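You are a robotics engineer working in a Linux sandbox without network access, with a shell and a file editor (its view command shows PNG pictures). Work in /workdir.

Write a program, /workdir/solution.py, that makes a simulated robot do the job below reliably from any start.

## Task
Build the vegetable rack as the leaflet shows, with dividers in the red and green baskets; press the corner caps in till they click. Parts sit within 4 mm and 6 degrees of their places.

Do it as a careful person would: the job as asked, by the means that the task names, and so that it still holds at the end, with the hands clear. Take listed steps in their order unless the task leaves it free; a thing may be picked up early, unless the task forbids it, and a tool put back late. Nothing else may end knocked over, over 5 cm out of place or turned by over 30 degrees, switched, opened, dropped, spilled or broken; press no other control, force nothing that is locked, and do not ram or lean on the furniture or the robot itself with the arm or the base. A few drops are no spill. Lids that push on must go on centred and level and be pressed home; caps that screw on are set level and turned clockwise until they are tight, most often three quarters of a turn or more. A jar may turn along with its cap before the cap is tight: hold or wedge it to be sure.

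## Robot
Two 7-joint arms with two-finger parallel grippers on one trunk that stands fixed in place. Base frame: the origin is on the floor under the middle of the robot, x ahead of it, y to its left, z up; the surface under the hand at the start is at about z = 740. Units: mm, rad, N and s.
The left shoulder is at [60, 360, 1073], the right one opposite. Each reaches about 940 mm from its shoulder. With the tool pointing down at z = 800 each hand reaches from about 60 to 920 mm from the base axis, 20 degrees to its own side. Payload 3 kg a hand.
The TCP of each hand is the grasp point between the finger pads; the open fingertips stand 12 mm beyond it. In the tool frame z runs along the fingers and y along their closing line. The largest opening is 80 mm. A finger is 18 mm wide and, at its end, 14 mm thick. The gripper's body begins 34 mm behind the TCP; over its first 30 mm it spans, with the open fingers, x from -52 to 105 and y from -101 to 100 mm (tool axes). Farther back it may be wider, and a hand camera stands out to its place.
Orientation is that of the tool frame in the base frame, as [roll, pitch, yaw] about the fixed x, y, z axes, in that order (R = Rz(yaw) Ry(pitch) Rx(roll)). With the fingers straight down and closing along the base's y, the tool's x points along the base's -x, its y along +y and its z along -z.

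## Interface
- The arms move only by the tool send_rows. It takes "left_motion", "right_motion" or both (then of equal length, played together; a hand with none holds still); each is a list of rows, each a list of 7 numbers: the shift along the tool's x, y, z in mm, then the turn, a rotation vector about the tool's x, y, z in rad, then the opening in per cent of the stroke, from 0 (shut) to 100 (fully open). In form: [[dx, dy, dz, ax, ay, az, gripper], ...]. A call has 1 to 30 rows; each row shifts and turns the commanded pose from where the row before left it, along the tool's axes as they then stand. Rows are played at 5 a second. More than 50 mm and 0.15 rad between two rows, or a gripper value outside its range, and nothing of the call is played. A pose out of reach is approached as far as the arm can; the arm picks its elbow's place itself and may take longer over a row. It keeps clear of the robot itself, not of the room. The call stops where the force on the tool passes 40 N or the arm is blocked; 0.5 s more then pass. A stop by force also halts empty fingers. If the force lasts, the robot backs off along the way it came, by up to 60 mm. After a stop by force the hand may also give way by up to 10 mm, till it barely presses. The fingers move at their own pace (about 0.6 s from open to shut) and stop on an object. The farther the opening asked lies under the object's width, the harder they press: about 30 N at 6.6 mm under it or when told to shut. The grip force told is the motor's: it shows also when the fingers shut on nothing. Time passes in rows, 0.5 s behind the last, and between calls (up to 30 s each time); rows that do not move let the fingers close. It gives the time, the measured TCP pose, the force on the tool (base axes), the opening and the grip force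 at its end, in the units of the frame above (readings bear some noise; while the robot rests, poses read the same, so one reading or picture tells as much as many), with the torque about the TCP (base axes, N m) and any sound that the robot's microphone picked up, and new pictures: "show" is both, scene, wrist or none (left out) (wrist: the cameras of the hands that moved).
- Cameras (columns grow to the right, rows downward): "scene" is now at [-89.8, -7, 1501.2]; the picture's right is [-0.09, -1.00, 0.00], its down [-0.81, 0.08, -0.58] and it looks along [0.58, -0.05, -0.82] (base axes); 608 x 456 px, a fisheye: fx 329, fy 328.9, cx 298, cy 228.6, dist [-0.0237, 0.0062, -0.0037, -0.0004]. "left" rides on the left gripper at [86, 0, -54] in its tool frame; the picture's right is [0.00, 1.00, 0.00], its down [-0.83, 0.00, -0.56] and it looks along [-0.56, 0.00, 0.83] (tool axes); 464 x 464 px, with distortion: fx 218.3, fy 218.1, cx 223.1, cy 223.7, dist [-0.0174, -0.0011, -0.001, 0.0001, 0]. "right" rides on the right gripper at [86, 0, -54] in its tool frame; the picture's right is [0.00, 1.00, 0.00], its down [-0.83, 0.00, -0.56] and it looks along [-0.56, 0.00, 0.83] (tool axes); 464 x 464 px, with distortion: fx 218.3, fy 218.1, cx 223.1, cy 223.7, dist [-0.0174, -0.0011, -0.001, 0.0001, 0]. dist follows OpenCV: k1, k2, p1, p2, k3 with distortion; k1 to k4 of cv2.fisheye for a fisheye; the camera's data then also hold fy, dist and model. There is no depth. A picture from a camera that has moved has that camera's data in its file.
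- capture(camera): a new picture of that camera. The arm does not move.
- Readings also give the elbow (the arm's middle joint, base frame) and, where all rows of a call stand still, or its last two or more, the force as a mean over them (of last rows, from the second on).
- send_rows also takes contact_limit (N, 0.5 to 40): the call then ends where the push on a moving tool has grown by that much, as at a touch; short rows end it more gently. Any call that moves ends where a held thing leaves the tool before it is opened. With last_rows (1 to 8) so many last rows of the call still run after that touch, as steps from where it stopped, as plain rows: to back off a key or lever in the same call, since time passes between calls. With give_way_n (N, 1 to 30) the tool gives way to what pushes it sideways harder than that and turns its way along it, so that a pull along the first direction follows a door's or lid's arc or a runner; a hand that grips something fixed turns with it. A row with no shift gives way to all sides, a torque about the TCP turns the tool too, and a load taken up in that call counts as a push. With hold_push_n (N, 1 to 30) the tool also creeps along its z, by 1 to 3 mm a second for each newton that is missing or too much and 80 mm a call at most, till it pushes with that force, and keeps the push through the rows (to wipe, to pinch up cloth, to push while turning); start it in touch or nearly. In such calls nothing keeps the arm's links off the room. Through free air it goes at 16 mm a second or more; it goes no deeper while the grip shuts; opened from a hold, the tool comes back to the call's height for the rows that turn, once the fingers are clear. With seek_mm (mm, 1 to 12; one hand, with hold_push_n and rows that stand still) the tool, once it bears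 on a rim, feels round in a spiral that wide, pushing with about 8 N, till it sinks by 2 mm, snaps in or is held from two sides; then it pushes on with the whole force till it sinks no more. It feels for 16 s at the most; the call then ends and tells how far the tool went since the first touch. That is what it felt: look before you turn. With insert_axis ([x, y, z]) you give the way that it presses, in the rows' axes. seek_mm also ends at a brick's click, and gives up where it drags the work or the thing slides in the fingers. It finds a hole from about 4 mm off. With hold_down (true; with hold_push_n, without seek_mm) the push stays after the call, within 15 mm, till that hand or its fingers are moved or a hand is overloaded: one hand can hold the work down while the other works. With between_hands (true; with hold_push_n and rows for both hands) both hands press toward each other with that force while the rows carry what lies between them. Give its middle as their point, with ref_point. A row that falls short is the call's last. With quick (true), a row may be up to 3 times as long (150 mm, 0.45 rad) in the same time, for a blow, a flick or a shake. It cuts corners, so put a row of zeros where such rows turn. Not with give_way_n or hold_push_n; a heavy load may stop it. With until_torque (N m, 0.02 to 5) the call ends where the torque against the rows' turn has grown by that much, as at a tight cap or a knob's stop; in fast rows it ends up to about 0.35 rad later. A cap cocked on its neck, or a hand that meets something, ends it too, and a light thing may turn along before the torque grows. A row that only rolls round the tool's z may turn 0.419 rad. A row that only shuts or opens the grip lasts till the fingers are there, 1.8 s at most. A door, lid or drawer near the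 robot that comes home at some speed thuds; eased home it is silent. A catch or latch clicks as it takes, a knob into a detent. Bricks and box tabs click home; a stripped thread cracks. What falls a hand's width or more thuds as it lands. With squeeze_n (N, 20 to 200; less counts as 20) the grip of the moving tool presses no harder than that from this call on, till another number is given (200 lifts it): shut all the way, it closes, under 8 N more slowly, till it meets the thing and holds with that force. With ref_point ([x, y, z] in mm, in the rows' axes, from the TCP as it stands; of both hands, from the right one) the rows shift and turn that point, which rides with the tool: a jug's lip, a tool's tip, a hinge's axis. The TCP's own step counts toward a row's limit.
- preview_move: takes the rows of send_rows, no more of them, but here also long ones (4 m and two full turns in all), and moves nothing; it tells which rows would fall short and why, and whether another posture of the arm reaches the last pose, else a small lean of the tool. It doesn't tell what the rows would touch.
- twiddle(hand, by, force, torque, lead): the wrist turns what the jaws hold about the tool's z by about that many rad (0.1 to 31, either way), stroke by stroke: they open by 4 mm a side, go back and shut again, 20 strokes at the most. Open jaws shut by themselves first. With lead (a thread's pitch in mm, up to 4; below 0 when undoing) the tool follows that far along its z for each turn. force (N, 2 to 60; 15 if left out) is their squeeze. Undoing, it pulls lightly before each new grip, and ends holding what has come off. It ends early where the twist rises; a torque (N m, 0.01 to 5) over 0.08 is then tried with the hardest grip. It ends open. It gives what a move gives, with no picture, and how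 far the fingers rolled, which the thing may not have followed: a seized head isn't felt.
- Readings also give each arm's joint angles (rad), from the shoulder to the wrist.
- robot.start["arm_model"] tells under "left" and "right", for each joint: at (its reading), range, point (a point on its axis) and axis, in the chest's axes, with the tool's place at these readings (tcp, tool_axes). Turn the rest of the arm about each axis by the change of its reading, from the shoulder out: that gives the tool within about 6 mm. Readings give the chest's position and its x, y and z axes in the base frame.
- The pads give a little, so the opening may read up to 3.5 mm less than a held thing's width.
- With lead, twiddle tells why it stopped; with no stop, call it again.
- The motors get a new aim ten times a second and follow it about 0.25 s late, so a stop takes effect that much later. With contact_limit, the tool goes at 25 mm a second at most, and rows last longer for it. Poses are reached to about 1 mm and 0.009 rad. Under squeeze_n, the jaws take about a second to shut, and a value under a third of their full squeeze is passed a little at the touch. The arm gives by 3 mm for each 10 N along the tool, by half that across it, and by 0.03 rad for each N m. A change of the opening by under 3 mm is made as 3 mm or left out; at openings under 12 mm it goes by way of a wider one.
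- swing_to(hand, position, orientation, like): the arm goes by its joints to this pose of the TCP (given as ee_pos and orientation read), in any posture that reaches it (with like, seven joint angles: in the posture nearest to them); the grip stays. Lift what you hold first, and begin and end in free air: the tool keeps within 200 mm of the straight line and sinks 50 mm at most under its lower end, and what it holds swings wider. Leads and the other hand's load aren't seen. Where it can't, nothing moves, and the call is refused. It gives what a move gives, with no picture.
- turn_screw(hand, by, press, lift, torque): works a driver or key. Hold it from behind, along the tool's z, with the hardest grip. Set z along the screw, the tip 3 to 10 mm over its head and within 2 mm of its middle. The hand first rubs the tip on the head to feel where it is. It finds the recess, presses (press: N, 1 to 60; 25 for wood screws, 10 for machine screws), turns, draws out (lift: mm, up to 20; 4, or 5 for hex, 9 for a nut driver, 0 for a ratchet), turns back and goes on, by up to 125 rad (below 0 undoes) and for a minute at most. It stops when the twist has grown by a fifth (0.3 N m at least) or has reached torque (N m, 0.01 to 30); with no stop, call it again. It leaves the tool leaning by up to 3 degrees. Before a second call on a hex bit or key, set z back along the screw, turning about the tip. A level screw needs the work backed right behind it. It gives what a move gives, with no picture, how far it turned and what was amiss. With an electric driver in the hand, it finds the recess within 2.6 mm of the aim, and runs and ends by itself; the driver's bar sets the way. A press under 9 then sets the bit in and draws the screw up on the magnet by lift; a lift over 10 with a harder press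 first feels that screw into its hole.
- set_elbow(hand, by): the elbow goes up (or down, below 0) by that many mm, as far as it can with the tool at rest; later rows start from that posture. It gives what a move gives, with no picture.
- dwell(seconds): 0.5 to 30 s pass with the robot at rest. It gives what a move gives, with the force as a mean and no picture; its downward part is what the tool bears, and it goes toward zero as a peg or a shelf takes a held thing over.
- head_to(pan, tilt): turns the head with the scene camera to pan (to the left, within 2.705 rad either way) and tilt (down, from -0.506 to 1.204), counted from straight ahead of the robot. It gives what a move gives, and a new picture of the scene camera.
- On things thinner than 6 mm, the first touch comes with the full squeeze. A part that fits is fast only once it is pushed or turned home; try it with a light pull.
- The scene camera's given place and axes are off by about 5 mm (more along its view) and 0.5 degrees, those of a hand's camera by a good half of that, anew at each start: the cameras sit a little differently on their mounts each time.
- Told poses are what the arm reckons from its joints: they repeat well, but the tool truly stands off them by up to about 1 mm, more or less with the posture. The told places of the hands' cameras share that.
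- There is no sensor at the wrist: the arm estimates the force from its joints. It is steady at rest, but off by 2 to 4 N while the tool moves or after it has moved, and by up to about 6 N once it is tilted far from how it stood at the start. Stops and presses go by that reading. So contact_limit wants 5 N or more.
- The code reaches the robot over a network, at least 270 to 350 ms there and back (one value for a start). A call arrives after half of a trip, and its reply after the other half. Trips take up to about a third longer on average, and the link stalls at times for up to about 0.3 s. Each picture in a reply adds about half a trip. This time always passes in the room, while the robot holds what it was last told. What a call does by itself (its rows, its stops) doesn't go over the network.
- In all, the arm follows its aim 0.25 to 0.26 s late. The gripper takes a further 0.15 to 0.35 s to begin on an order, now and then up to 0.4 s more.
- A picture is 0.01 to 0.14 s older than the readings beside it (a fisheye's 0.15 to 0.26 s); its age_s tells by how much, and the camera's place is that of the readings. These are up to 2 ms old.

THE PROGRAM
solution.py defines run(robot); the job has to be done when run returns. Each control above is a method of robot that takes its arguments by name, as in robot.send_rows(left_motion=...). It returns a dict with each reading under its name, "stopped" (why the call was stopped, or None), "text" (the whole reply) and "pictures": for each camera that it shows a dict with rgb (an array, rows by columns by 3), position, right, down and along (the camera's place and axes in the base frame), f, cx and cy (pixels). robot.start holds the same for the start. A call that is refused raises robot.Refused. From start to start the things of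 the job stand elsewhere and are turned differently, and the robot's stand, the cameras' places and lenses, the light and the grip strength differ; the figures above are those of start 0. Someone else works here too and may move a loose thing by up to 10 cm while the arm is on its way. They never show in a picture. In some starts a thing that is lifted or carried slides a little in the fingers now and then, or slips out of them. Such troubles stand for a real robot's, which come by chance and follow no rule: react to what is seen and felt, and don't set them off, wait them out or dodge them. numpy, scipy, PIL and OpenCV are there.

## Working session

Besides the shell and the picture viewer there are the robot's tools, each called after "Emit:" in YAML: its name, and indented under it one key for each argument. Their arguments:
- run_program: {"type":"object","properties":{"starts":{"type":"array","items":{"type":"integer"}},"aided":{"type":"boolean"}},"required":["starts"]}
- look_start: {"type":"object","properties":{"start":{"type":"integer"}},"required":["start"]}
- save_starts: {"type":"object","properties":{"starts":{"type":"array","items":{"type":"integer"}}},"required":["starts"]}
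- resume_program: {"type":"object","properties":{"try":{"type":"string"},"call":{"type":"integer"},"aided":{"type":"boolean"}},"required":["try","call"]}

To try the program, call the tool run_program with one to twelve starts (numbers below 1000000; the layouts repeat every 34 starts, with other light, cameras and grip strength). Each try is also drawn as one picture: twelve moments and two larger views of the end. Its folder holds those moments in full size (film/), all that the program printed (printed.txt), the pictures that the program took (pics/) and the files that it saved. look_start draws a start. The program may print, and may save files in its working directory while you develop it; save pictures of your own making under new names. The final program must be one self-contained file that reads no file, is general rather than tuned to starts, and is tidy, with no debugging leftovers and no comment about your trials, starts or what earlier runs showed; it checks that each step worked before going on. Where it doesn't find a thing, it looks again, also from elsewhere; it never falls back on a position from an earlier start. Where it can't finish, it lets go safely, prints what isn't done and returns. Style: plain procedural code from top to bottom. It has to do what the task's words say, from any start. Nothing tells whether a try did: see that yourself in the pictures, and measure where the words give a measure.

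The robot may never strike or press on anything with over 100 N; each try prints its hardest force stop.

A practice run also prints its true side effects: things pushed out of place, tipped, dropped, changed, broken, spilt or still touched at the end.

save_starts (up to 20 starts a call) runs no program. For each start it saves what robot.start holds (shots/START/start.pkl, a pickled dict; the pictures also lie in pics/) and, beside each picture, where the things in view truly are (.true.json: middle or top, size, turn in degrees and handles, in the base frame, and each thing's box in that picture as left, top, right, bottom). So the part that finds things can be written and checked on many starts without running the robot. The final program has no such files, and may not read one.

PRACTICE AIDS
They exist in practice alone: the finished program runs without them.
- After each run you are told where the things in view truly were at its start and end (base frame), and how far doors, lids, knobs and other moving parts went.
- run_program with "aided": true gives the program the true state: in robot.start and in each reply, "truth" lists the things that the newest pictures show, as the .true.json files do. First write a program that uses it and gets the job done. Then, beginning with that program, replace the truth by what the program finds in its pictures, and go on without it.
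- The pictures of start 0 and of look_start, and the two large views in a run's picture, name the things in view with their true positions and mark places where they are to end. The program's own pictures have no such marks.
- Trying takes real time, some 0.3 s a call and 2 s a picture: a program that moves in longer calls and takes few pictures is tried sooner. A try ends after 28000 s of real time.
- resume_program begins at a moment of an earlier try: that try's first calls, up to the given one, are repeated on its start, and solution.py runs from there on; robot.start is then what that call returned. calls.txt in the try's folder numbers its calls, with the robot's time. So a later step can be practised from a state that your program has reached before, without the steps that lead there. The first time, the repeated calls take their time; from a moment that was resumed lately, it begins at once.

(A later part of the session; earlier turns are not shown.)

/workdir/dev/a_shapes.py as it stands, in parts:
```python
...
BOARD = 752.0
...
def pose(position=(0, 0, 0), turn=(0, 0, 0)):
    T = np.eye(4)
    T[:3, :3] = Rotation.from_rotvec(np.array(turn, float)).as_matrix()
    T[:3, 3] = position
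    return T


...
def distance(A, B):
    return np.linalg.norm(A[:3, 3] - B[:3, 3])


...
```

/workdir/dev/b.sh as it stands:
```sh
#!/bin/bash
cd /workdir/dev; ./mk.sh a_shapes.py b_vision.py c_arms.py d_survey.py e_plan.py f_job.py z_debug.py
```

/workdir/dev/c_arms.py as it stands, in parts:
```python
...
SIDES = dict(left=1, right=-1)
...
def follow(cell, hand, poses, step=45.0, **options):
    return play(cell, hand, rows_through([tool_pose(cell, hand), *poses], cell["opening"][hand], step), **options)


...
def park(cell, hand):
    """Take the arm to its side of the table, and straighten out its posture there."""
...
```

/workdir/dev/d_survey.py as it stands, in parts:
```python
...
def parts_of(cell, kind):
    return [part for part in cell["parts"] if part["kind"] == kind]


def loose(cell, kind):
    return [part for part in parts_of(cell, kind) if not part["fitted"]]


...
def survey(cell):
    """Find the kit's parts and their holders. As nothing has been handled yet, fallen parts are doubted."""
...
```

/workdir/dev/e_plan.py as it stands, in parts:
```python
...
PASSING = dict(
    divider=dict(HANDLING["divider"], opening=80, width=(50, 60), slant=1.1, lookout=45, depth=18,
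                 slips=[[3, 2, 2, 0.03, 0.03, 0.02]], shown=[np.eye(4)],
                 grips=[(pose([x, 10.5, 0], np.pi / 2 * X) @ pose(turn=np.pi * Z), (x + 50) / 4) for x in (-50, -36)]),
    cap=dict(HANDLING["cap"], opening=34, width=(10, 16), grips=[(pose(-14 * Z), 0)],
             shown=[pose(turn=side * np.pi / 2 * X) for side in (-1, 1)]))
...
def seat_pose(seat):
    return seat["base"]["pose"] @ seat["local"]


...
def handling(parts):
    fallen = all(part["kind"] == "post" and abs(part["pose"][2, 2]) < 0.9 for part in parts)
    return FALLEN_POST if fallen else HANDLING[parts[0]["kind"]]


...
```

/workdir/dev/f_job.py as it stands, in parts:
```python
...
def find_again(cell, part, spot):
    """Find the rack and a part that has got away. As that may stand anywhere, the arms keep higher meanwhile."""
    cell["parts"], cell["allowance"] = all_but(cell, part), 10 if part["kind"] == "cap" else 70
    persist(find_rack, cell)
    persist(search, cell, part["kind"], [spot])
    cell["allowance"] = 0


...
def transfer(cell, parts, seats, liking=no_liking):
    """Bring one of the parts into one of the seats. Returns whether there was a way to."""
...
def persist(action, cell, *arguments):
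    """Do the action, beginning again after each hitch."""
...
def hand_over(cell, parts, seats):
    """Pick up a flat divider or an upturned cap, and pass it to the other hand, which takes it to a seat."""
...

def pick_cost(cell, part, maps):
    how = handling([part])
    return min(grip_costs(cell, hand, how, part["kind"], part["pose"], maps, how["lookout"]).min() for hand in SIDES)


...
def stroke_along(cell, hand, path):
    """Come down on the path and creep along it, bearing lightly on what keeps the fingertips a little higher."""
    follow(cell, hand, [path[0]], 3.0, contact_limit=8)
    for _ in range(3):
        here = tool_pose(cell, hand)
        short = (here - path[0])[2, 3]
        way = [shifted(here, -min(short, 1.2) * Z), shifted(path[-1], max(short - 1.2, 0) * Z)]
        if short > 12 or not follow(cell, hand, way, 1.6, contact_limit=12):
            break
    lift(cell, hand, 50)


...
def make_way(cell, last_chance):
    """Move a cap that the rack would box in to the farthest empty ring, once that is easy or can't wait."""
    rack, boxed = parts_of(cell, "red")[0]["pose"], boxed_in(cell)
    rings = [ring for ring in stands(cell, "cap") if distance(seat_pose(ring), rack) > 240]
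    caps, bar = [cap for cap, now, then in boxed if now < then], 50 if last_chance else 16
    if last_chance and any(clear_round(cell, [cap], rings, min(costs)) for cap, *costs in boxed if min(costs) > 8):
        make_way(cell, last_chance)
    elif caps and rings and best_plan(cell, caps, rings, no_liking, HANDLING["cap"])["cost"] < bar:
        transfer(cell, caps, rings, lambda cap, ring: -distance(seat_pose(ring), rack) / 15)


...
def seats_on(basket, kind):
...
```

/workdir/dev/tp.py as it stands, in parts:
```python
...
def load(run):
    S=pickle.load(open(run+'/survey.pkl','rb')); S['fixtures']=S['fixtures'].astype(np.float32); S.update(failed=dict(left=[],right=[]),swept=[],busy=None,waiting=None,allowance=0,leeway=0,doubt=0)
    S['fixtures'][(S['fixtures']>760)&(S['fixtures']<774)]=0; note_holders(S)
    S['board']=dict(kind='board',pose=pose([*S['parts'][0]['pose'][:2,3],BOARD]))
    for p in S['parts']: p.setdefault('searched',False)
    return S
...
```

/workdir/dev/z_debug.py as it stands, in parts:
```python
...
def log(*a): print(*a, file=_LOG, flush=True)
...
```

```bash
cd /workdir/runs; grep -n "NOTE sweep\|NOTE found\|stopped\|HITCH" 062_start463/log.txt | cut -c1-260 | head -70
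```

```text
22:NOTE found cap 0.83 [528.24 -75.45 766.83] -1.0 | err [ 171.24 -269.45   12.33] tilt 0/0
26:NOTE sweep right [-17.32 -10.     0.  ] [525.24 -70.26 780.33] [ 0.46  0.   -0.89]
28:21 r 12 8 t 1136.4 [520.6, -69.5, 791.5] [3.138, 0.48, -3.14] F [-2.7, 0.6, 1.3] w 0.0 q [-1.89 -0.64  2.44  2.39 -0.55 -0.17  1.29] stopped in row 12 (right hand): the force on the tool changed by as much as was asked; the commanded pose now lies on the ro
52:NOTE found cap 0.82 [528.42 -75.44 766.7 ] -1.0 | err [ 171.42 -269.44   12.2 ] tilt 0/0
56:NOTE sweep right [-17.32 -10.     0.  ] [525.42 -70.25 780.2 ] [ 0.46  0.   -0.89]
58:44 r 12 8 t 1215.5 [520.3, -69.8, 791.3] [-3.136, 0.476, -3.136] F [-2.4, 0.5, 2.2] w 0.0 q [-1.89 -0.63  2.43  2.39 -0.58 -0.15  1.31] stopped in row 12 (right hand): the force on the tool changed by as much as was asked; the commanded pose now lies on the
82:NOTE found cap 0.83 [528.72 -74.66 766.76] -1.0 | err [ 171.72 -268.66   12.26] tilt 0/0
86:NOTE sweep right [-17.32 -10.     0.  ] [525.72 -69.46 780.26] [ 0.46  0.   -0.89]
88:67 r 12 8 t 1293.4 [520.6, -69.6, 791.2] [-3.138, 0.48, -3.136] F [-2.3, 1.1, 1.9] w 0.0 q [-1.89 -0.64  2.42  2.38 -0.63 -0.16  1.36] stopped in row 12 (right hand): the force on the tool changed by as much as was asked; the commanded pose now lies on the 
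112:NOTE found cap 0.7 [517.65 -72.63 763.  ] 0.47 | err [ 159.43 -267.15   10.71] tilt 62/0
116:NOTE sweep right [-100.    0.    0.] [517.65 -78.63 780.39] [ 0.46  0.   -0.89]
144:NOTE found cap 0.74 [501.78 -77.68 764.24] 0.0 | err [ 146.18 -271.14   11.24] tilt 90/0
148:NOTE sweep right [-100.    0.    0.] [501.78 -77.68 777.74] [ 0.31  0.   -0.95]
176:NOTE found cap 0.72 [501.89 -78.03 764.36] 0.0 | err [ 146.28 -271.46   11.36] tilt 90/0
193:149 l 9 8 t 1564.2 [679.2, 22.3, 1043.9] [-3.142, 0.009, 2.358] F [-1.9, 0.8, -0.1] w 23.5 q [ 0.78  0.54 -0.37  1.41  0.2   1.22 -0.39] heard: snap stopped in row 9 (left hand): the force on the tool changed by as much as was asked; the commanded pose now
217:165 r 9 8 t 1611.1 [679.1, -183.6, 1044.4] [-3.14, 0.019, -2.356] F [-1.8, 0.0, 0.3] w 23.5 q [-0.17  0.34  0.5   1.74 -0.17  1.09 -0.4 ] heard: snap stopped in row 9 (right hand): the force on the tool changed by as much as was asked; the commanded pose n
239:179 r 9 8 t 1645.4 [563.4, -183.4, 1046.3] [3.14, 0.016, 2.62] F [-2.6, 0.5, 1.5] w 23.5 q [-0.27 -0.03  0.61  2.17  0.01  0.99  0.85] heard: snap stopped in row 9 (right hand): the force on the tool changed by as much as was asked; the commanded pose now 
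241:180 r 3 18 t 1647.3 [563.8, -183.2, 1046.3] [3.141, 0.019, 2.613] F [-3.0, 0.3, 2.3] w 23.5 q [-0.27 -0.03  0.61  2.16  0.    0.99  0.87] stopped in row 3 (right hand): the force on the tool changed by as much as was asked; the commanded pose now lies on t
275:NOTE found cap 0.73 [501.85 -77.58 763.92] -0.0 | err [-175.73 -100.08 -268.08] tilt 90/0
279:NOTE sweep right [-100.    0.    0.] [501.85 -77.58 777.42] [ 0.31  0.   -0.95]
281:204 r 12 8 t 1731.3 [498.6, -77.5, 788.3] [-3.138, 0.319, -3.14] F [-2.0, 0.9, 2.4] w 0.0 q [-1.91 -0.56  2.66  2.4   0.64  0.02  0.2 ] stopped in row 12 (right hand): the force on the tool changed by as much as was asked; the commanded pose now lies on th
307:NOTE found cap 0.76 [495.72 -77.43 762.72] 0.47 | err [-182.07  -99.9  -268.57] tilt 62/0
311:NOTE sweep right [-17.32 -10.     0.  ] [525.02 -60.51 769.14] [ 0.46  0.   -0.89]
313:229 r 12 8 t 1815.6 [519.1, -60.0, 787.0] [-3.14, 0.478, -3.14] F [-1.8, -0.3, 2.6] w 9.9 q [-1.88 -0.65  2.47  2.39 -0.39 -0.15  1.17] stops so far: 1, the hardest at 40 N stopped in row 12 (right hand): the force on the tool passed its limit at 40 N (the
335:NOTE found cap 0.77 [495.75 -77.72 762.64] 0.47 | err [-182.04 -100.18 -268.66] tilt 62/0
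339:NOTE sweep right [ 17.32 -10.     0.  ] [472.76 -64.44 769.05] [ 0.31  0.   -0.95]
341:250 r 12 8 t 1884.7 [468.7, -64.4, 786.5] [-3.141, 0.323, -3.138] F [-1.9, 0.6, 2.3] w 0.0 q [-1.95 -0.5   2.66  2.5   0.03 -0.04  0.76] stops so far: 1, the hardest at 40 N stopped in row 12 (right hand): the force on the tool changed by as much as was as
365:NOTE found cap 0.72 [497.57 -86.78 762.53] 0.47 | err [-181.11   96.28 -268.76] tilt 62/0
369:NOTE sweep right [-100.    0.    0.] [497.57 -86.78 779.92] [ 0.31  0.   -0.95]
397:NOTE found cap 0.71 [497.85 -87.51 762.61] 0.47 | err [-180.83   95.48 -268.68] tilt 62/0
401:NOTE sweep right [-25.98  15.     0.  ] [ 526.86 -104.26  769.03] [ 0.46  0.   -0.89]
404:300 r 24 12 t 2042.2 [520.7, -103.1, 785.0] [3.14, 0.487, 3.14] F [-1.9, 1.8, 3.1] w 0.0 q [-1.89 -0.66  2.4   2.45 -0.49 -0.25  1.21] stops so far: 1, the hardest at 40 N stopped in row 7 (right hand): the force on the tool changed by as much as was asked
405:301 r 23 12 t 2044.3 [521.2, -102.8, 783.8] [3.138, 0.485, 3.133] F [-1.5, 1.2, 4.3] w 0.0 q [-1.9  -0.66  2.41  2.45 -0.48 -0.25  1.21] stops so far: 1, the hardest at 40 N stopped in row 6 (right hand): the force on the tool changed by as much as was ask
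406:302 r 23 12 t 2046.2 [521.1, -102.7, 783.9] [3.135, 0.484, 3.135] F [-1.0, 2.8, 3.8] w 0.0 q [-1.91 -0.66  2.41  2.45 -0.49 -0.26  1.21] stops so far: 1, the hardest at 40 N stopped in row 5 (right hand): the force on the tool changed by as much as was ask
429:NOTE found cap 0.72 [497.59 -87.67 762.58] 0.47 | err [-181.09   95.33 -268.71] tilt 62/0
433:NOTE sweep right [30.  0.  0.] [451.65 -80.67 753.5 ] [ 0.31  0.   -0.95]
460:NOTE found cap 0.78 [524.97 -87.11 764.23] -0.0 | err [-153.53   95.88 -267.78] tilt 90/0
464:NOTE sweep right [-100.    0.    0.] [524.97 -87.11 777.73] [ 0.46  0.   -0.89]
492:NOTE found cap 0.78 [524.83 -87.07 764.18] -0.0 | err [-153.67   95.95 -267.82] tilt 90/0
496:NOTE sweep right [-100.    0.    0.] [524.83 -87.07 777.68] [ 0.46  0.   -0.89]
499:374 r 30 12 t 2289.1 [510.5, -87.0, 787.1] [3.14, 0.487, -3.137] F [-2.6, 1.0, 1.7] w 0.0 q [-1.84 -0.65  2.39  2.45 -0.48 -0.23  1.23] stops so far: 1, the hardest at 40 N stopped in row 10 (right hand): the force on the tool changed by as much as was ask
500:375 r 30 12 t 2295.2 [475.0, -87.8, 786.8] [-3.14, 0.483, -3.131] F [-2.6, 0.8, 6.6] w 0.0 q [-1.71 -0.65  2.33  2.55 -0.44 -0.27  1.25] stops so far: 1, the hardest at 40 N stopped in row 26 (right hand): the force on the tool changed by as much as was as
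501:376 r 30 12 t 2297.3 [473.1, -87.8, 787.0] [-3.14, 0.491, -3.131] F [-3.9, 0.9, 3.4] w 0.0 q [-1.69 -0.65  2.31  2.56 -0.43 -0.27  1.25] stops so far: 1, the hardest at 40 N stopped in row 6 (right hand): the force on the tool changed by as much as was ask
524:NOTE found cap 0.8 [524.91 -84.61 764.38] 0.0 | err [-153.59   98.41 -267.62] tilt 90/0
528:NOTE sweep right [ 10.   -17.32   0.  ] [511.67 -61.68 769.38] [ 0.46  0.   -0.89]
530:401 r 12 8 t 2371.0 [506.9, -61.9, 787.1] [3.142, 0.478, -3.136] F [-2.6, 0.9, 3.5] w 0.0 q [-1.83 -0.64  2.46  2.43 -0.3  -0.17  1.1 ] stops so far: 1, the hardest at 40 N stopped in row 12 (right hand): the force on the tool changed by as much as was ask
531:402 r 17 12 t 2373.6 [511.2, -70.1, 787.0] [-3.14, 0.478, -3.138] F [-2.1, -1.0, 5.8] w 0.0 q [-1.85 -0.64  2.46  2.44 -0.3  -0.18  1.09] stops so far: 1, the hardest at 40 N stopped in row 8 (right hand): the force on the tool changed by as much as was as
532:403 r 12 12 t 2375.8 [512.0, -72.0, 786.8] [3.14, 0.478, -3.141] F [-3.1, 2.4, 5.4] w 0.0 q [-1.86 -0.64  2.46  2.44 -0.3  -0.19  1.09] stops so far: 1, the hardest at 40 N stopped in row 7 (right hand): the force on the tool changed by as much as was aske
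533:404 r 10 12 t 2377.9 [512.9, -73.3, 786.7] [3.136, 0.477, -3.138] F [-1.9, 0.6, 1.3] w 0.0 q [-1.87 -0.64  2.47  2.44 -0.31 -0.19  1.08] stops so far: 1, the hardest at 40 N stopped in row 6 (right hand): the force on the tool changed by as much as was ask
556:NOTE found cap 0.8 [525.67 -81.77 764.14] -0.0 | err [-152.83  101.25 -267.86] tilt 90/0
560:NOTE sweep right [ 10.   -17.32   0.  ] [503.93 -44.12 769.14] [ 0.46  0.   -0.89]
562:426 r 12 8 t 2451.8 [498.5, -44.4, 787.0] [-3.141, 0.482, -3.141] F [-3.7, 1.8, 0.7] w 0.0 q [-1.78 -0.65  2.45  2.42 -0.3  -0.15  1.15] stops so far: 1, the hardest at 40 N stopped in row 12 (right hand): the force on the tool changed by as much as was as
563:427 r 28 12 t 2454.6 [503.7, -52.3, 787.2] [3.14, 0.482, 3.14] F [-4.5, 0.6, 5.1] w 0.0 q [-1.8  -0.65  2.45  2.42 -0.31 -0.16  1.14] stops so far: 1, the hardest at 40 N stopped in row 10 (right hand): the force on the tool changed by as much as was asked
564:428 r 22 12 t 2456.6 [504.5, -53.7, 787.0] [3.136, 0.48, 3.14] F [-4.3, -1.0, 7.4] w 0.0 q [-1.81 -0.65  2.46  2.42 -0.31 -0.17  1.13] stops so far: 1, the hardest at 40 N stopped in row 6 (right hand): the force on the tool changed by as much as was asked
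565:429 r 21 12 t 2458.6 [505.0, -54.8, 787.1] [-3.142, 0.48, -3.138] F [-2.9, 0.4, 2.2] w 0.0 q [-1.82 -0.65  2.46  2.42 -0.31 -0.16  1.13] stops so far: 1, the hardest at 40 N stopped in row 6 (right hand): the force on the tool changed by as much as was ask
588:NOTE found cap 0.8 [525.46 -81.5  764.44] 0.0 | err [-153.04  101.54 -267.56] tilt 90/0
592:NOTE sweep right [10.   17.32  0.  ] [ 503.69 -119.2   769.44] [ 0.46  0.   -0.89]
594:454 r 12 8 t 2533.9 [498.0, -119.1, 786.9] [-3.14, 0.478, -3.138] F [-3.5, 0.8, 3.2] w 0.0 q [-1.81 -0.66  2.31  2.52 -0.58 -0.3   1.29] stops so far: 1, the hardest at 40 N stopped in row 12 (right hand): the force on the tool changed by as much as was as
595:455 r 28 12 t 2535.6 [498.4, -117.8, 787.1] [-3.14, 0.478, -3.138] F [-4.9, 0.4, 4.3] w 0.0 q [-1.82 -0.65  2.32  2.52 -0.58 -0.3   1.29] stops so far: 1, the hardest at 40 N stopped in row 4 (right hand): the force on the tool changed by as much as was as
596:456 r 28 12 t 2537.4 [498.4, -116.9, 786.9] [-3.141, 0.478, -3.138] F [-3.9, 2.4, 4.9] w 0.0 q [-1.82 -0.65  2.32  2.52 -0.58 -0.3   1.29] stops so far: 1, the hardest at 40 N stopped in row 5 (right hand): the force on the tool changed by as much as was a
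597:457 r 27 12 t 2539.1 [498.2, -116.8, 786.9] [-3.141, 0.476, -3.138] F [-3.7, 1.8, 2.6] w 0.0 q [-1.82 -0.65  2.32  2.52 -0.58 -0.3   1.29] stops so far: 1, the hardest at 40 N stopped in row 4 (right hand): the force on the tool changed by as much as was a
620:NOTE found cap 0.8 [525.58 -81.33 764.29] -0.0 | err [-152.92  101.68 -267.71] tilt 90/0
624:NOTE sweep right [10.   17.32  0.  ] [ 508.89 -110.23  769.29] [ 0.46  0.   -0.89]
626:481 r 12 8 t 2614.4 [503.8, -110.4, 787.1] [3.14, 0.476, 3.14] F [-4.0, -0.6, 2.4] w 0.0 q [-1.87 -0.62  2.41  2.52 -0.36 -0.27  1.09] stops so far: 1, the hardest at 40 N stopped in row 12 (right hand): the force on the tool changed by as much as was aske
627:482 r 22 12 t 2616.8 [506.8, -104.6, 787.0] [3.14, 0.484, 3.14] F [-4.8, 0.1, 3.4] w 0.0 q [-1.86 -0.63  2.41  2.5  -0.36 -0.26  1.1 ] stops so far: 1, the hardest at 40 N stopped in row 7 (right hand): the force on the tool changed by as much as was asked
628:483 r 18 12 t 2618.5 [506.4, -103.6, 786.9] [3.14, 0.484, 3.14] F [-3.6, 1.0, 4.5] w 0.0 q [-1.86 -0.63  2.41  2.5  -0.36 -0.26  1.1 ] stops so far: 1, the hardest at 40 N stopped in row 5 (right hand): the force on the tool changed by as much as was asked
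629:484 r 18 12 t 2620.2 [506.3, -103.3, 786.9] [-3.142, 0.482, 3.14] F [-3.3, 0.7, 1.7] w 0.0 q [-1.86 -0.63  2.41  2.5  -0.35 -0.26  1.1 ] stops so far: 1, the hardest at 40 N stopped in row 4 (right hand): the force on the tool changed by as much as was ask
652:NOTE found cap 0.8 [525.58 -81.39 764.39] 0.0 | err [-152.92  101.65 -267.61] tilt 90/0
656:NOTE sweep right [ 10.   -17.32   0.  ] [502.74 -55.83 769.39] [ 0.46  0.   -0.89]
658:506 r 12 8 t 2691.7 [497.2, -55.0, 786.8] [3.136, 0.476, 3.14] F [-3.7, 0.6, 3.1] w 0.0 q [-1.81 -0.63  2.57  2.44  0.23 -0.17  0.67] stops so far: 1, the hardest at 40 N stopped in row 12 (right hand): the force on the tool changed by as much as was asked
```

View /workdir/runs/062_start463/film.png

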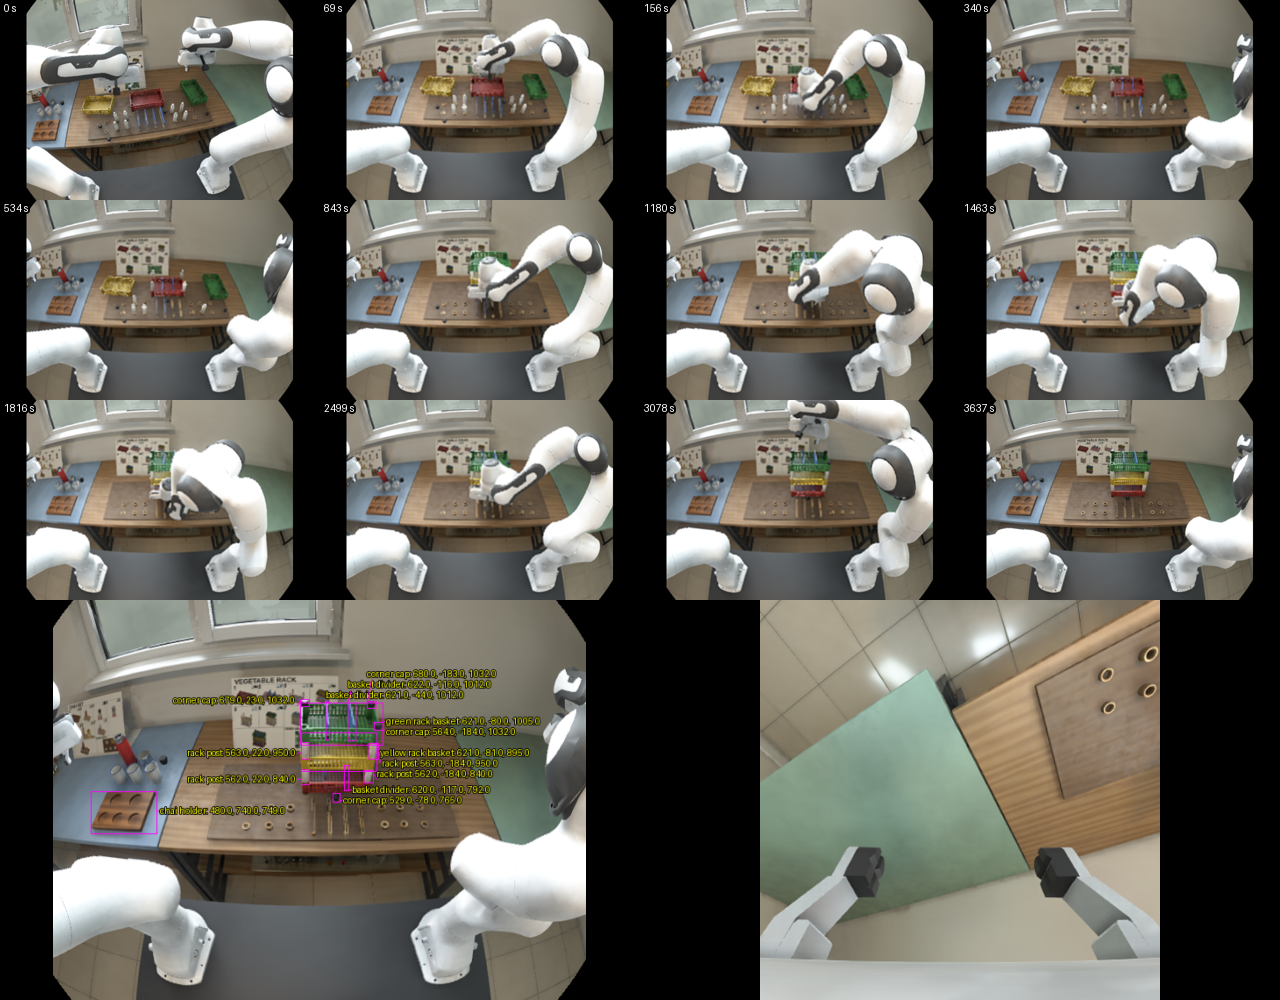

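```bash
cd /workdir/dev; grep -n "HOLDER_TOP\|HOLDERS\b" a_shapes.py c_arms.py | head; grep -n "^HOLDERS" -A8 a_shapes.py c_arms.py; grep -n "HAND_CLOUD =" -B12 -A8 c_arms.py a_shapes.py | cut -c1-170; grep -n "def finger_cloud" -A10 c_arms.py a_shapes.py; grep -n "passed its limit" ../runs/062_start463/log.txt | cut -c1-420; sed -n 113,153p ../runs/060_start463/log.txt | cut -c1-140
```

```text
a_shapes.py:22:HOLDER_TOP = 772.0
a_shapes.py:216:HOLDERS = dict(post=DISC - 32.5 * Z, cap=DISC - 2 * Z, divider=box_points(box(-67, 67, -6, 6, -8, -8), 2.0))
a_shapes.py:216:HOLDERS = dict(post=DISC - 32.5 * Z, cap=DISC - 2 * Z, divider=box_points(box(-67, 67, -6, 6, -8, -8), 2.0))
a_shapes.py-217-HAND_BOXES = [box(-18, 18, -101, 101, -100, -34), box(-24, 24, -101, 101, -100, -44),
a_shapes.py-218-              box(-53, 70, -18, 18, -95, -62), box(-53, -24, -18, 18, -90, -44),
a_shapes.py-219-              box(68, 106, -18, 18, -85, -46), box(-45, 45, -45, 45, -290, -80),
a_shapes.py-220-              box(-75, 45, -75, 75, -155, -105)]
a_shapes.py-221-
a_shapes.py-222-
c_arms.py-1-
c_arms.py-2-# ---------------------------------------------------------------- the arms' geometry
c_arms.py-3-
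c_arms.py-4-SIDES = dict(left=1, right=-1)
c_arms.py-5-DOWN = pose(turn=np.pi * Y)
c_arms.py-6-EASY_STRETCH = 700.0
c_arms.py-7-PARKED = [-0.85, -0.45, 0, 2.33, 0, 1.27, -0.35]
c_arms.py:8:HAND_CLOUD = np.vstack([box_cloud(solid, 14.0, 5.0 if solid[1, 2] > -70 else 14.0) for solid in HAND_BOXES])
c_arms.py-9-TOOL_CLOUD = np.vstack([HAND_CLOUD, finger_cloud(50)])
c_arms.py-10-
c_arms.py-11-
c_arms.py-12-def shoulder(hand):
c_arms.py-13-    return np.array([60.0, SIDES[hand] * 360.0, 1073.0])
c_arms.py-14-
c_arms.py-15-
c_arms.py-16-def hanging(position, yaw=0.0, lean=0.0):
a_shapes.py:210:def finger_cloud(width):
a_shapes.py-211-    return np.vstack([box_points(solid, 4.0) for solid in finger_boxes(width)])
a_shapes.py-212-
a_shapes.py-213-
a_shapes.py-214-# The top of each kind's holder, in the frame of a part that stands in it.
a_shapes.py-215-DISC = np.array([point for point in grid(span(11, 1), span(11, 1), [0]) if np.linalg.norm(point) < 11.5])
a_shapes.py-216-HOLDERS = dict(post=DISC - 32.5 * Z, cap=DISC - 2 * Z, divider=box_points(box(-67, 67, -6, 6, -8, -8), 2.0))
a_shapes.py-217-HAND_BOXES = [box(-18, 18, -101, 101, -100, -34), box(-24, 24, -101, 101, -100, -44),
a_shapes.py-218-              box(-53, 70, -18, 18, -95, -62), box(-53, -24, -18, 18, -90, -44),
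a_shapes.py-219-              box(68, 106, -18, 18, -85, -46), box(-45, 45, -45, 45, -290, -80),
a_shapes.py-220-              box(-75, 45, -75, 75, -155, -105)]
313:229 r 12 8 t 1815.6 [519.1, -60.0, 787.0] [-3.14, 0.478, -3.14] F [-1.8, -0.3, 2.6] w 9.9 q [-1.88 -0.65  2.47  2.39 -0.39 -0.15  1.17] stops so far: 1, the hardest at 40 N stopped in row 12 (right hand): the force on the tool passed its limit at 40 N (the readings are from after the stop); the commanded pose is now the measured on
720:554 r 12 8 t 2860.1 [506.8, -59.7, 787.1] [-3.137, 0.482, -3.141] F [-4.4, 0.6, 2.0] w 0.6 q [-1.82 -0.64  2.48  2.43 -0.16 -0.16  1.  ] stops so far: 2, the hardest at 40 N stopped in row 12 (right hand): the force on the tool passed its limit at 40 N (the readings are from after the stop); the commanded pose is now the measured on
827:641 r 17 12 t 3149.8 [509.7, -99.7, 787.1] [3.142, 0.478, 3.14] F [-3.2, 1.9, 1.3] w 6.4 q [-1.83 -0.69  2.28  2.4  -0.92 -0.26  1.64] stops so far: 3, the hardest at 40 N stopped in row 6 (right hand): the force on the tool passed its limit at 40 N (the readings are from after the stop); the commanded pose is now the measured one
69 r 1  t 200.2 [678.4, 22.2, 874.0] [3.138, 0.124, -2.098] F [-1.2, 1.6, 1.6] w 43.5 q [ 0.02  0.86  0.66  1.52 -0.56  0.85 -0.2 ]
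70 r 2  t 201.5 [678.5, 21.4, 923.5] [3.138, 0.124, -2.098] F [-0.3, 0.5, 1.1] w 43.5 q [-0.    0.78  0.7   1.52 -0.52  0.92 -0.23]
71 capture right taken
HOME post 0.9 [-0.27  0.06 -0.39] [-0. -0. -0.] | err [-1.01  0.26 -0.38] tilt 0/0
PLAN cap left -12.6 [ 496.52 -186.71  763.98] [414.56 209.38 764.  ] [-0.93  0.24  0.18  1.45 -0.3   0.04] [-0.15 -0.57 16.12]
72 r 29  t 211.0 [332.8, -671.2, 1149.8] [-3.14, -0.003, 2.642] F [-2.4, 0.3, 1.7] w 43.5 q [-1.13 -0.47  0.24  2.33  0.11  1.28 -0.45]
75 l 30  t 218.8 [590.9, -21.4, 897.0] [3.115, -0.255, 1.679] F [-0.5, 1.3, 2.3] w 37.1 q [ 0.6   0.61  0.08  1.63 -0.28  1.08 -0.64]
76 l 7  t 221.2 [494.7, -186.8, 815.4] [3.138, -0.299, 1.309] F [0.0, 1.3, -0.5] w 37.1 q [ 0.83  0.91  0.16  1.34 -0.4   1.13 -0.67]
77 capture left taken
PRE cap 0.78 [-0.43 -0.78 -0.06] | err [ 139.09 -381.5    12.43] tilt 0/0
78 l 8 9 t 224.3 [496.9, -187.8, 780.0] [-3.135, -0.297, 1.307] F [-2.2, 1.4, 0.2] w 37.1 q [ 0.84  0.98  0.16  1.29 -0.4   1.1  -0.67]
79 l 1  t 225.8 [497.0, -187.7, 780.1] [-3.136, -0.295, 1.307] F [-2.3, 1.3, 0.0] w 23.5 q [ 0.83  0.98  0.16  1.29 -0.4   1.1  -0.67]
80 l 27  t 228.8 [502.4, -43.7, 884.9] [3.1, -0.143, 2.241] F [-1.3, -0.3, -0.7] w 0.0 q [ 0.7   0.46  0.05  1.92 -0.11  0.91 -0.08] heard: 
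HITCH the left arm stopped: stopped in row 11 (left hand): the held thing left the tool; the commanded pose is now the measured one
81 l 1  t 230.3 [502.3, -43.6, 884.9] [3.1, -0.143, 2.241] F [-2.5, -0.4, 0.3] w 37.1 q [ 0.7   0.46  0.05  1.92 -0.11  0.91 -0.08]
82 l 2  t 231.6 [501.9, -43.5, 934.8] [3.1, -0.143, 2.241] F [-0.4, 1.1, 1.0] w 37.1 q [ 0.7   0.38  0.06  1.9  -0.1   1.01 -0.09]
83 l 27  t 237.9 [330.3, 669.2, 1150.6] [-3.14, 0.0, -2.646] F [-0.7, -0.1, -0.7] w 37.1 q [-0.18 -0.56 -0.56  2.33 -0.29  1.32 -0.09]
84 r 26  t 244.1 [579.4, -56.4, 950.7] [-3.134, -0.002, 2.606] F [-1.6, -1.1, 1.7] w 79.5 q [-0.28  0.45  0.87  1.98 -0.43  0.92  1.35]
85 capture right taken
86 r 8  t 247.2 [579.2, -100.0, 949.7] [3.136, 0.008, -2.67] F [-1.0, 0.7, -0.4] w 79.5 q [-0.55  0.47  1.07  2.06 -0.53  0.9   0.35]
87 capture right taken
88 r 8  t 250.4 [614.0, -124.2, 949.6] [-3.14, -0.002, -1.681] F [-1.0, 0.5, 0.9] w 79.5 q [-0.64  0.67  1.18  1.95 -0.73  1.03 -0.59]
89 capture right taken
NOTE rack 0.84 [ 0.53 -0.24 -0.2 ] 
90 r 17  t 256.2 [461.7, -27.3, 922.8] [-3.14, -0.002, 2.756] F [-1.1, 0.0, 0.8] w 79.5 q [-0.34  0.28  1.03  2.3  -0.36  0.73  1.33]
91 capture right taken
92 r 9  t 259.6 [467.4, -71.8, 921.5] [3.14, 0.005, -2.52] F [-2.2, 1.2, 0.4] w 79.5 q [-0.68  0.31  1.28  2.38 -0.46  0.72  0.32]
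93 capture right taken
94 r 8  t 262.7 [507.1, -89.6, 922.7] [-3.141, 0.002, -1.527] F [-1.1, 0.3, 1.4] w 79.5 q [-0.75  0.56  1.32  2.26 -0.74  0.87 -0.56]
95 capture right taken
NOTE search cap [504.11 -44.82 752.  ] [(np.float64(0.74), array([510.58, -74.92, 767.05]), np.float64(-1.0), np.True_), (np.float64(0.68), 
96 r 16  t 276.4 [469.7, -56.0, 856.8] [-3.135, -0.003, 2.702] F [-1.4, 0.3, 1.4] w 79.5 q [-0.21  0.39  0.81  2.34 -0.51  0.6   1.44]
97 capture right taken
98 r 9  t 279.8 [471.9, -99.1, 857.3] [-3.135, 0.002, -2.569] F [-1.1, 1.6, 1.9] w 79.5 q [-0.51  0.43  1.02  2.4  -0.68  0.61  0.47]
99 capture right taken
100 r 8  t 282.9 [510.9, -120.3, 863.7] [3.14, 0.002, -1.578] F [-1.5, 0.7, 1.4] w 79.5 q [-0.68  0.6   1.14  2.3  -0.85  0.75 -0.5 ]
101 capture right taken
NOTE search cap [510.58 -74.92 767.05] [(np.float64(0.71), array([510.63, -74.81, 766.91]), np.float64(-1.0), np.True_), (np.float64(0.62), 
NOTE found cap 0.71 [510.63 -74.81 766.91] -1.0 | err [ 153.63 -268.81   12.41] tilt 0/0
PLAN post left 4.4 [484.38  70.1  800.04] [561.73  23.28 840.  ] [-0.45  0.    0.   -0.46 -0.   -0.  ] [ 0.  0. 19.]
102 r 21  t 301.8 [328.0, -670.2, 1148.9] [3.136, 0.0, 2.639] F [-1.1, 0.1, 0.7] w 79.5 q [-2.62  1.06  2.2   2.27 -0.78  1.64  0.35]
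```

```bash
cd /workdir/dev && python3 - <<'E'
s=open('f_job.py').read()
a='''def pick_cost(cell, part, maps):
    how = handling([part])
'''
assert a in s
s=s.replace(a,'''def pick_cost(cell, part, maps):
    how = PASSING["cap"] if part["kind"] == "cap" and part["pose"][2, 2] < -0.9 else handling([part])
''')
a='''        transfer(cell, caps, rings, lambda cap, ring: -distance(seat_pose(ring), rack) / 15)
'''
assert a in s
s=s.replace(a,a+'''    elif caps and rings and last_chance:
        hand_over(cell, caps, rings)
''')
a='''    follow(cell, hand, [path[0]], 3.0, contact_limit=8)
'''
assert a in s
s=s.replace(a,'''    follow(cell, hand, [path[0]], 1.5, contact_limit=7)
''')
open('f_job.py','w').write(s)
E
./b.sh
```

```text
built
```

Emit:
run_program:
  starts: [463,442]
  aided: true

```text
start 463: the program ran to its end; ended at 1407 s after 502 calls; force stops 0; side effects: none; picture: runs/063_start463/film.png
truly, at the start (base frame, mm): yellow rack basket middle [638.0, 276.0, 777.0], turned 81.0 degrees; green rack basket middle [642.0, -444.0, 777.0], turned 4.0 degrees; rack post middle [485.0, 70.0, 800.0], turned -90.0 degrees; rack post middle [485.0, 135.0, 800.0], turned -90.0 degrees; rack post middle [415.0, 70.0, 800.0], turned -90.0 degrees; rack post middle [415.0, 135.0, 800.0], turned -90.0 degrees; rack post middle [485.0, -230.0, 800.0], turned -90.0 degrees; rack post middle [485.0, -295.0, 800.0], turned -90.0 degrees; rack post middle [415.0, -230.0, 800.0], turned -90.0 degrees; rack post middle [415.0, -295.0, 800.0], turned -90.0 degrees; basket divider middle [450.0, -5.0, 780.0], turned -90.0 degrees; basket divider middle [450.0, -55.0, 780.0], turned -90.0 degrees; basket divider middle [450.0, -105.0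, 780.0], turned -90.0 degrees; basket divider middle [450.0, -155.0, 780.0], turned -90.0 degrees; corner cap middle [453.0, 251.0, 765.0], turned 14.0 degrees; corner cap middle [357.0, 194.0, 753.0], turned 116.0 degrees
truly, at the end (base frame, mm): yellow rack basket middle [621.0, -79.0, 895.0], turned 90.0 degrees; green rack basket middle [622.0, -80.0, 1005.0], turned 90.0 degrees; rack post middle [563.0, 24.0, 840.0], turned -90.0 degrees; rack post middle [564.0, 23.0, 950.0], turned -104.0 degrees; rack post middle [680.0, 23.0, 950.0], turned -101.0 degrees; rack post middle [679.0, 23.0, 840.0], turned -75.0 degrees; rack post middle [562.0, -183.0, 840.0], turned -75.0 degrees; rack post middle [563.0, -183.0, 950.0], turned -76.0 degrees; basket divider middle [622.0, -44.0, 1012.0], turned -90.0 degrees; basket divider middle [620.0, -43.0, 792.0], turned -90.0 degrees; basket divider middle [619.0, -115.0, 792.0], turned -90.0 degrees; basket divider middle [622.0, -116.0, 1012.0], turned -90.0 degrees; corner cap middle [564.0, 23.0, 1032.0], turned -63.0 degrees; corner cap middle [680.0, -183.0, 1032.0], turned 72.0 degrees; corner cap middle [564.0, -183.0, 1032.0], turned 178.0 degrees; corner cap middle [680.0, 23.0, 1032.0], turned -142.0 degrees
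Trying again, as the left arm stopped: stopped in row 10 (left hand): the held thing left the tool; the commanded pose is now the measured one.
Trying again, as the left arm stopped: stopped in row 5 (left hand): the held thing left the tool; the commanded pose is now the measured one.
Trying again, as the right arm stopped: stopped in row 8 (right hand): the held thing left the tool; the commanded pose is now the measured one.
Trying again, as the post needs a new grip.
Trying again, as the post needs a new grip.
Trying again, as the post needs a new grip.
Trying again, as the post needs a new grip.
Trying again, as the post needs a new grip.
The rack is built; 4 clicks were heard.

start 442: the program ran to its end; ended at 631 s after 277 calls; force stops 0; side effects: none; picture: runs/063_start442/film.png
truly, at the start (base frame, mm): yellow rack basket middle [520.0, 195.0, 777.0], turned -90.0 degrees; green rack basket middle [558.0, -379.0, 777.0], turned -152.0 degrees; rack post middle [385.0, 70.0, 800.0], turned -90.0 degrees; rack post middle [385.0, 135.0, 800.0], turned -90.0 degrees; rack post middle [315.0, 70.0, 800.0], turned -90.0 degrees; rack post middle [315.0, 135.0, 800.0], turned -90.0 degrees; rack post middle [385.0, -230.0, 800.0], turned -90.0 degrees; rack post middle [385.0, -295.0, 800.0], turned -90.0 degrees; rack post middle [315.0, -230.0, 800.0], turned -90.0 degrees; rack post middle [315.0, -295.0, 800.0], turned -90.0 degrees; basket divider middle [350.0, -5.0, 780.0], turned -90.0 degrees; basket divider middle [350.0, -55.0, 780.0], turned -90.0 degrees; basket divider middle [350.0, -105.0, 780.0], turned -90.0 degrees; basket divider middle [350.0, -155.0, 780.0], turned -90.0 degrees; corner cap middle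 [384.0, 305.0, 765.0], turned 124.0 degrees; corner cap middle [276.0, 280.0, 765.0], turned -112.0 degrees
truly, at the end (base frame, mm): yellow rack basket middle [521.0, -80.0, 895.0], turned -90.0 degrees; green rack basket middle [522.0, -81.0, 1005.0], turned -90.0 degrees; rack post middle [463.0, 23.0, 840.0], turned -106.0 degrees; rack post middle [579.0, 23.0, 840.0], turned -76.0 degrees; rack post middle [464.0, 23.0, 950.0], turned -75.0 degrees; rack post middle [580.0, 23.0, 950.0], turned -90.0 degrees; rack post middle [463.0, -183.0, 840.0], turned -91.0 degrees; rack post middle [464.0, -183.0, 950.0], turned -90.0 degrees; basket divider middle [522.0, -44.0, 1012.0], turned -90.0 degrees; basket divider middle [521.0, -43.0, 792.0], turned -90.0 degrees; basket divider middle [521.0, -115.0, 792.0], turned -90.0 degrees; basket divider middle [522.0, -116.0, 1012.0], turned -90.0 degrees; corner cap middle [464.0, 22.0, 1032.0], turned 29.0 degrees; corner cap middle [580.0, 22.0, 1032.0], turned -141.0 degrees; corner cap middle [464.0, -184.0, 1032.0], turned -56.0 degrees; corner cap middle [580.0, -184.0, 1032.0], turned 40.0 degrees
The rack is built; 4 clicks were heard.
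```

```bash
cd /workdir/runs; for r in 063_start463 063_start442; do echo $r; grep -n "NOTE\|HITCH\|^PLAN cap\|^PRE cap\|^HELD cap" $r/log.txt | grep -v "NOTE search\|NOTE rack" | cut -c1-170 | head -50; done
```

```text
063_start463
113:PLAN cap left -11.2 [ 496.56 -186.91  764.12] [414.23 210.45 764.  ] [-0.94  0.12  0.09 -0.39  0.06  0.14] [-0.08 -0.29 15.21]
118:PRE cap 0.91 False [ 0.31  0.38 -0.03] | err [ 139.87 -380.53   12.59] tilt 0/0
123:HELD cap 0.88 [-0.39  0.2   1.76] [0.   0.03 0.  ] | err [-38.54 -40.3   58.39] tilt 2/0
189:HITCH the left arm stopped: stopped in row 10 (left hand): the held thing left the tool; the commanded pose is now the measured one
216:NOTE found yellow 0.85 [610.07 187.95 801.89] 1.0 | err [-0.92 -0.09 -0.11] tilt 0/0
224:HITCH the left arm stopped: stopped in row 5 (left hand): the held thing left the tool; the commanded pose is now the measured one
243:NOTE found yellow 0.85 [625.82 185.82 801.94] 1.0 | err [-1.19 -0.23 -0.06] tilt 0/0
302:HITCH the right arm stopped: stopped in row 8 (right hand): the held thing left the tool; the commanded pose is now the measured one
328:NOTE found post 0.86 [523.77  38.91 763.16] -0.0 | err [-0.23  0.91  0.16] tilt 90/90
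330:NOTE sweep left [50.  86.6  0. ] [523.77  38.91 775.68] [ 0.  -0.6 -0.8]
360:NOTE found post 0.82 [530.23  42.   762.9 ] -0.0 | err [ 0.23 -0.   -0.1 ] tilt 90/90
362:NOTE sweep left [50.  86.6  0. ] [551.29  54.71 775.44] [ 0.  -0.6 -0.8]
393:NOTE found post 0.83 [530.19  42.06 763.  ] -0.0 | err [0.19 0.06 0.  ] tilt 90/90
395:NOTE sweep left [50.  86.6  0. ] [530.19  42.06 775.53] [ 0.  -0.6 -0.8]
425:NOTE found post 0.85 [533.27  43.7  762.9 ] -0.0 | err [-0.73  0.7  -0.1 ] tilt 90/90
427:NOTE sweep left [25.88 96.59  0.  ] [565.31  51.89 775.42] [ 0.  -0.6 -0.8]
458:NOTE found post 0.83 [532.07  48.7  763.14] -0.0 | err [ 0.07 -0.3   0.14] tilt 90/90
567:PLAN cap right 3.1 [ 421.7  -467.16  764.08] [ 561.44 -182.25 1030.  ] [-0.29 -0.   -0.   -1.75 -0.   -0.  ] [-0.  0. 14.]
570:PRE cap 0.87 True [-0.    0.28 -0.05] | err [  64.69 -660.88   12.52] tilt 0/0
575:HELD cap 0.91 [-1.04  0.49 -0.47] [0.   0.03 0.  ] | err [ 205.53 -375.33  337.16] tilt 2/0
586:PLAN cap left 3.5 [451.99 250.66 764.07] [ 563.53   23.78 1030.  ] [-0.51 -0.   -0.   -1.51  0.   -0.  ] [-0.  0. 14.]
590:PRE cap 0.83 True [-0.11  0.95 -0.12] | err [-1.11  0.62  0.45] tilt 0/0
595:HELD cap 0.88 [0.22 0.16 2.97] [ 0.    0.02 -0.  ] | err [-0.45 -0.17  0.43] tilt 1/0
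606:PLAN cap left 3.2 [414.23 210.45 764.  ] [ 679.22   23.65 1030.  ] [-0.39 -0.   -0.   -0.28  0.   -0.  ] [ 0.  0. 14.]
609:PRE cap 0.88 True [ 0.13 -0.88 -0.16] | err [57.36 15.57 12.34] tilt 0/0
614:HELD cap 0.92 [-0.43 -0.3  -0.48] [-0.    0.02 -0.  ] | err [115.61  -1.17  57.28] tilt 1/0
625:PLAN cap right 5.8 [357.05 193.15 752.1 ] [ 679.52 -183.68 1030.  ] [-0.49 -0.   -0.   -0.51 -0.   -0.  ] [-0. -0. 14.]
630:PRE cap 0.84 True [-0.86  0.86  0.05] | err [-0.81  0.01  0.65] tilt 0/0
635:HELD cap 0.89 [-0.06  0.76  0.19] [-0.    0.01 -0.  ] | err [-1.07 -0.03 -0.19] tilt 1/1
063_start442
303:PLAN cap left 4.2 [384.5  305.82 763.68] [ 464.82   22.62 1030.  ] [-0.36  0.05  0.14 -1.41  0.15  0.02] [ 0.26 -0.15 15.21]
307:PRE cap 0.83 True [-0.33 -0.19 -0.08] | err [0.17 0.64 0.1 ] tilt 0/0
312:HELD cap 0.83 [-0.04  0.15  1.01] [0.   0.03 0.  ] | err [ 0.43  0.46 -0.31] tilt 2/0
323:PLAN cap right 5.6 [ 258.73 -182.47  751.92] [ 463.44 -182.22 1030.  ] [-0.06 -0.02  0.3  -1.68 -0.3  -0.03] [ 0.42  0.42 16.12]
327:PRE cap 0.75 True [ 0.3  -0.4  -0.04] | err [-204.97 -205.87 -278.61] tilt 0/0
332:HELD cap 0.83 [ 0.03 -0.56  1.36] [-0.    0.03 -0.  ] | err [  -0.44 -206.05   57.39] tilt 2/0
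343:PLAN cap right 5.7 [ 308.93 -441.92  763.9 ] [ 580.33 -184.28 1030.  ] [ 0.21  0.06  0.29 -0.19 -0.06  0.29] [ 0.51 -0.3  16.12]
346:PRE cap 0.73 True [-0.2  -0.39  0.04] | err [-155.27 -464.3  -266.56] tilt 0/0
351:HELD cap 0.75 [-0.18 -0.45  1.2 ] [-0.    0.01 -0.  ] | err [ 115.16 -205.72   56.38] tilt 0/0
362:PLAN cap left 8.4 [275.94 279.86 764.18] [ 581.54   21.87 1030.  ] [-0.17  0.07  0.44 -0.47  0.2   0.4 ] [ 0.75 -0.43 16.72]
366:PRE cap 0.82 True [ 0.19  0.8  -0.05] | err [0.13 0.66 0.63] tilt 0/0
371:HELD cap 0.84 [1.82 0.68 0.09] [0.   0.09 0.  ] | err [-0.74  1.67  0.69] tilt 5/0
```

```bash
cd /workdir/dev && head -151 ../runs/060_start463/log.txt | grep "^PLAN" | cut -c1-110; python3 - <<'E'
import re
done=[]
for l in open('/workdir/runs/060_start463/log.txt').read().split('\n')[:151]:
    if l.startswith(('PLAN post','PLAN divider')):
        v=[[float(x) for x in m.split()] for m in re.findall(r'\[([^\]]*)\]',l)[:2]]
        done.append((l.split()[1],v[0][:2],v[1][:2]))
open('y_tmp.py','w').write('''

# ======== development only ========
def run(robot):
    import pickle
    S = pickle.load(open("/workdir/runs/060_start463/survey.pkl", "rb"))
    _pickle.dump(S, open("survey.pkl", "wb"))
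    cell = dict(S, robot=robot, reading=robot.start, clicks=0, busy="right", waiting=None, allowance=0, fixtures=S["fixtures"].astype(np.float32),
                opening=dict.fromkeys(SIDES, 80), failed={hand: [] for hand in SIDES}, leeway=0, doubt=0, swept=[])
    cell["board"] = dict(kind="board", pose=pose([*parts_of(cell, "red")[0]["pose"][:2, 3], BOARD]))
    all_seats = {k: seats_on(parts_of(cell, "red")[0], k) for k in ("post", "divider")}
    near = lambda k, xy: min(loose(cell, k), key=lambda p: np.hypot(*(p["pose"][:2, 3] - xy)))
    for k, a, b in %r:
        p, s = near(k, a), min(all_seats[k], key=lambda s: np.hypot(*(seat_pose(s)[:2, 3] - b)))
        p["pose"], p["fitted"], s["filled"] = seat_pose(s), True, True
    find_again(cell, near("cap", (496, -187)), np.array([510, -75, 760.0]))
    seats = [s for s in all_seats["post"] if not s["filled"]]
    persist(make_way, cell, len(seats) < 2)
    while seats:
        persist(fit_one, cell, "post", seats, True)
        seats = [s for s in seats if not s["filled"]]
        persist(make_way, cell, len(seats) < 2)
    print("caps", [c["pose"][:3, 3].round() for c in loose(cell, "cap")])
    for hand in SIDES: park(cell, hand)
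''' % done)
E
./mk.sh a_shapes.py b_vision.py c_arms.py d_survey.py e_plan.py f_job.py y_tmp.py z_debug.py
```

```text
PLAN divider right 4.3 [ 449.84 -104.75  779.93] [ 619.35 -115.95  792.  ] [ 0.58  0.    0.    0.41 -0.    0. 
PLAN divider right 4.9 [449.95 -55.06 779.98] [619.66 -43.   792.  ] [ 0.66  0.    0.    0.52 -0.    0.  ] [0.
PLAN post right -9.8 [ 484.78 -229.99  799.99] [677.76  23.19 840.  ] [-0.49 -0.   -0.   -0.49 -0.    0.  ] [ 
PLAN cap left -12.6 [ 496.52 -186.71  763.98] [414.56 209.38 764.  ] [-0.93  0.24  0.18  1.45 -0.3   0.04] [-0
built
```

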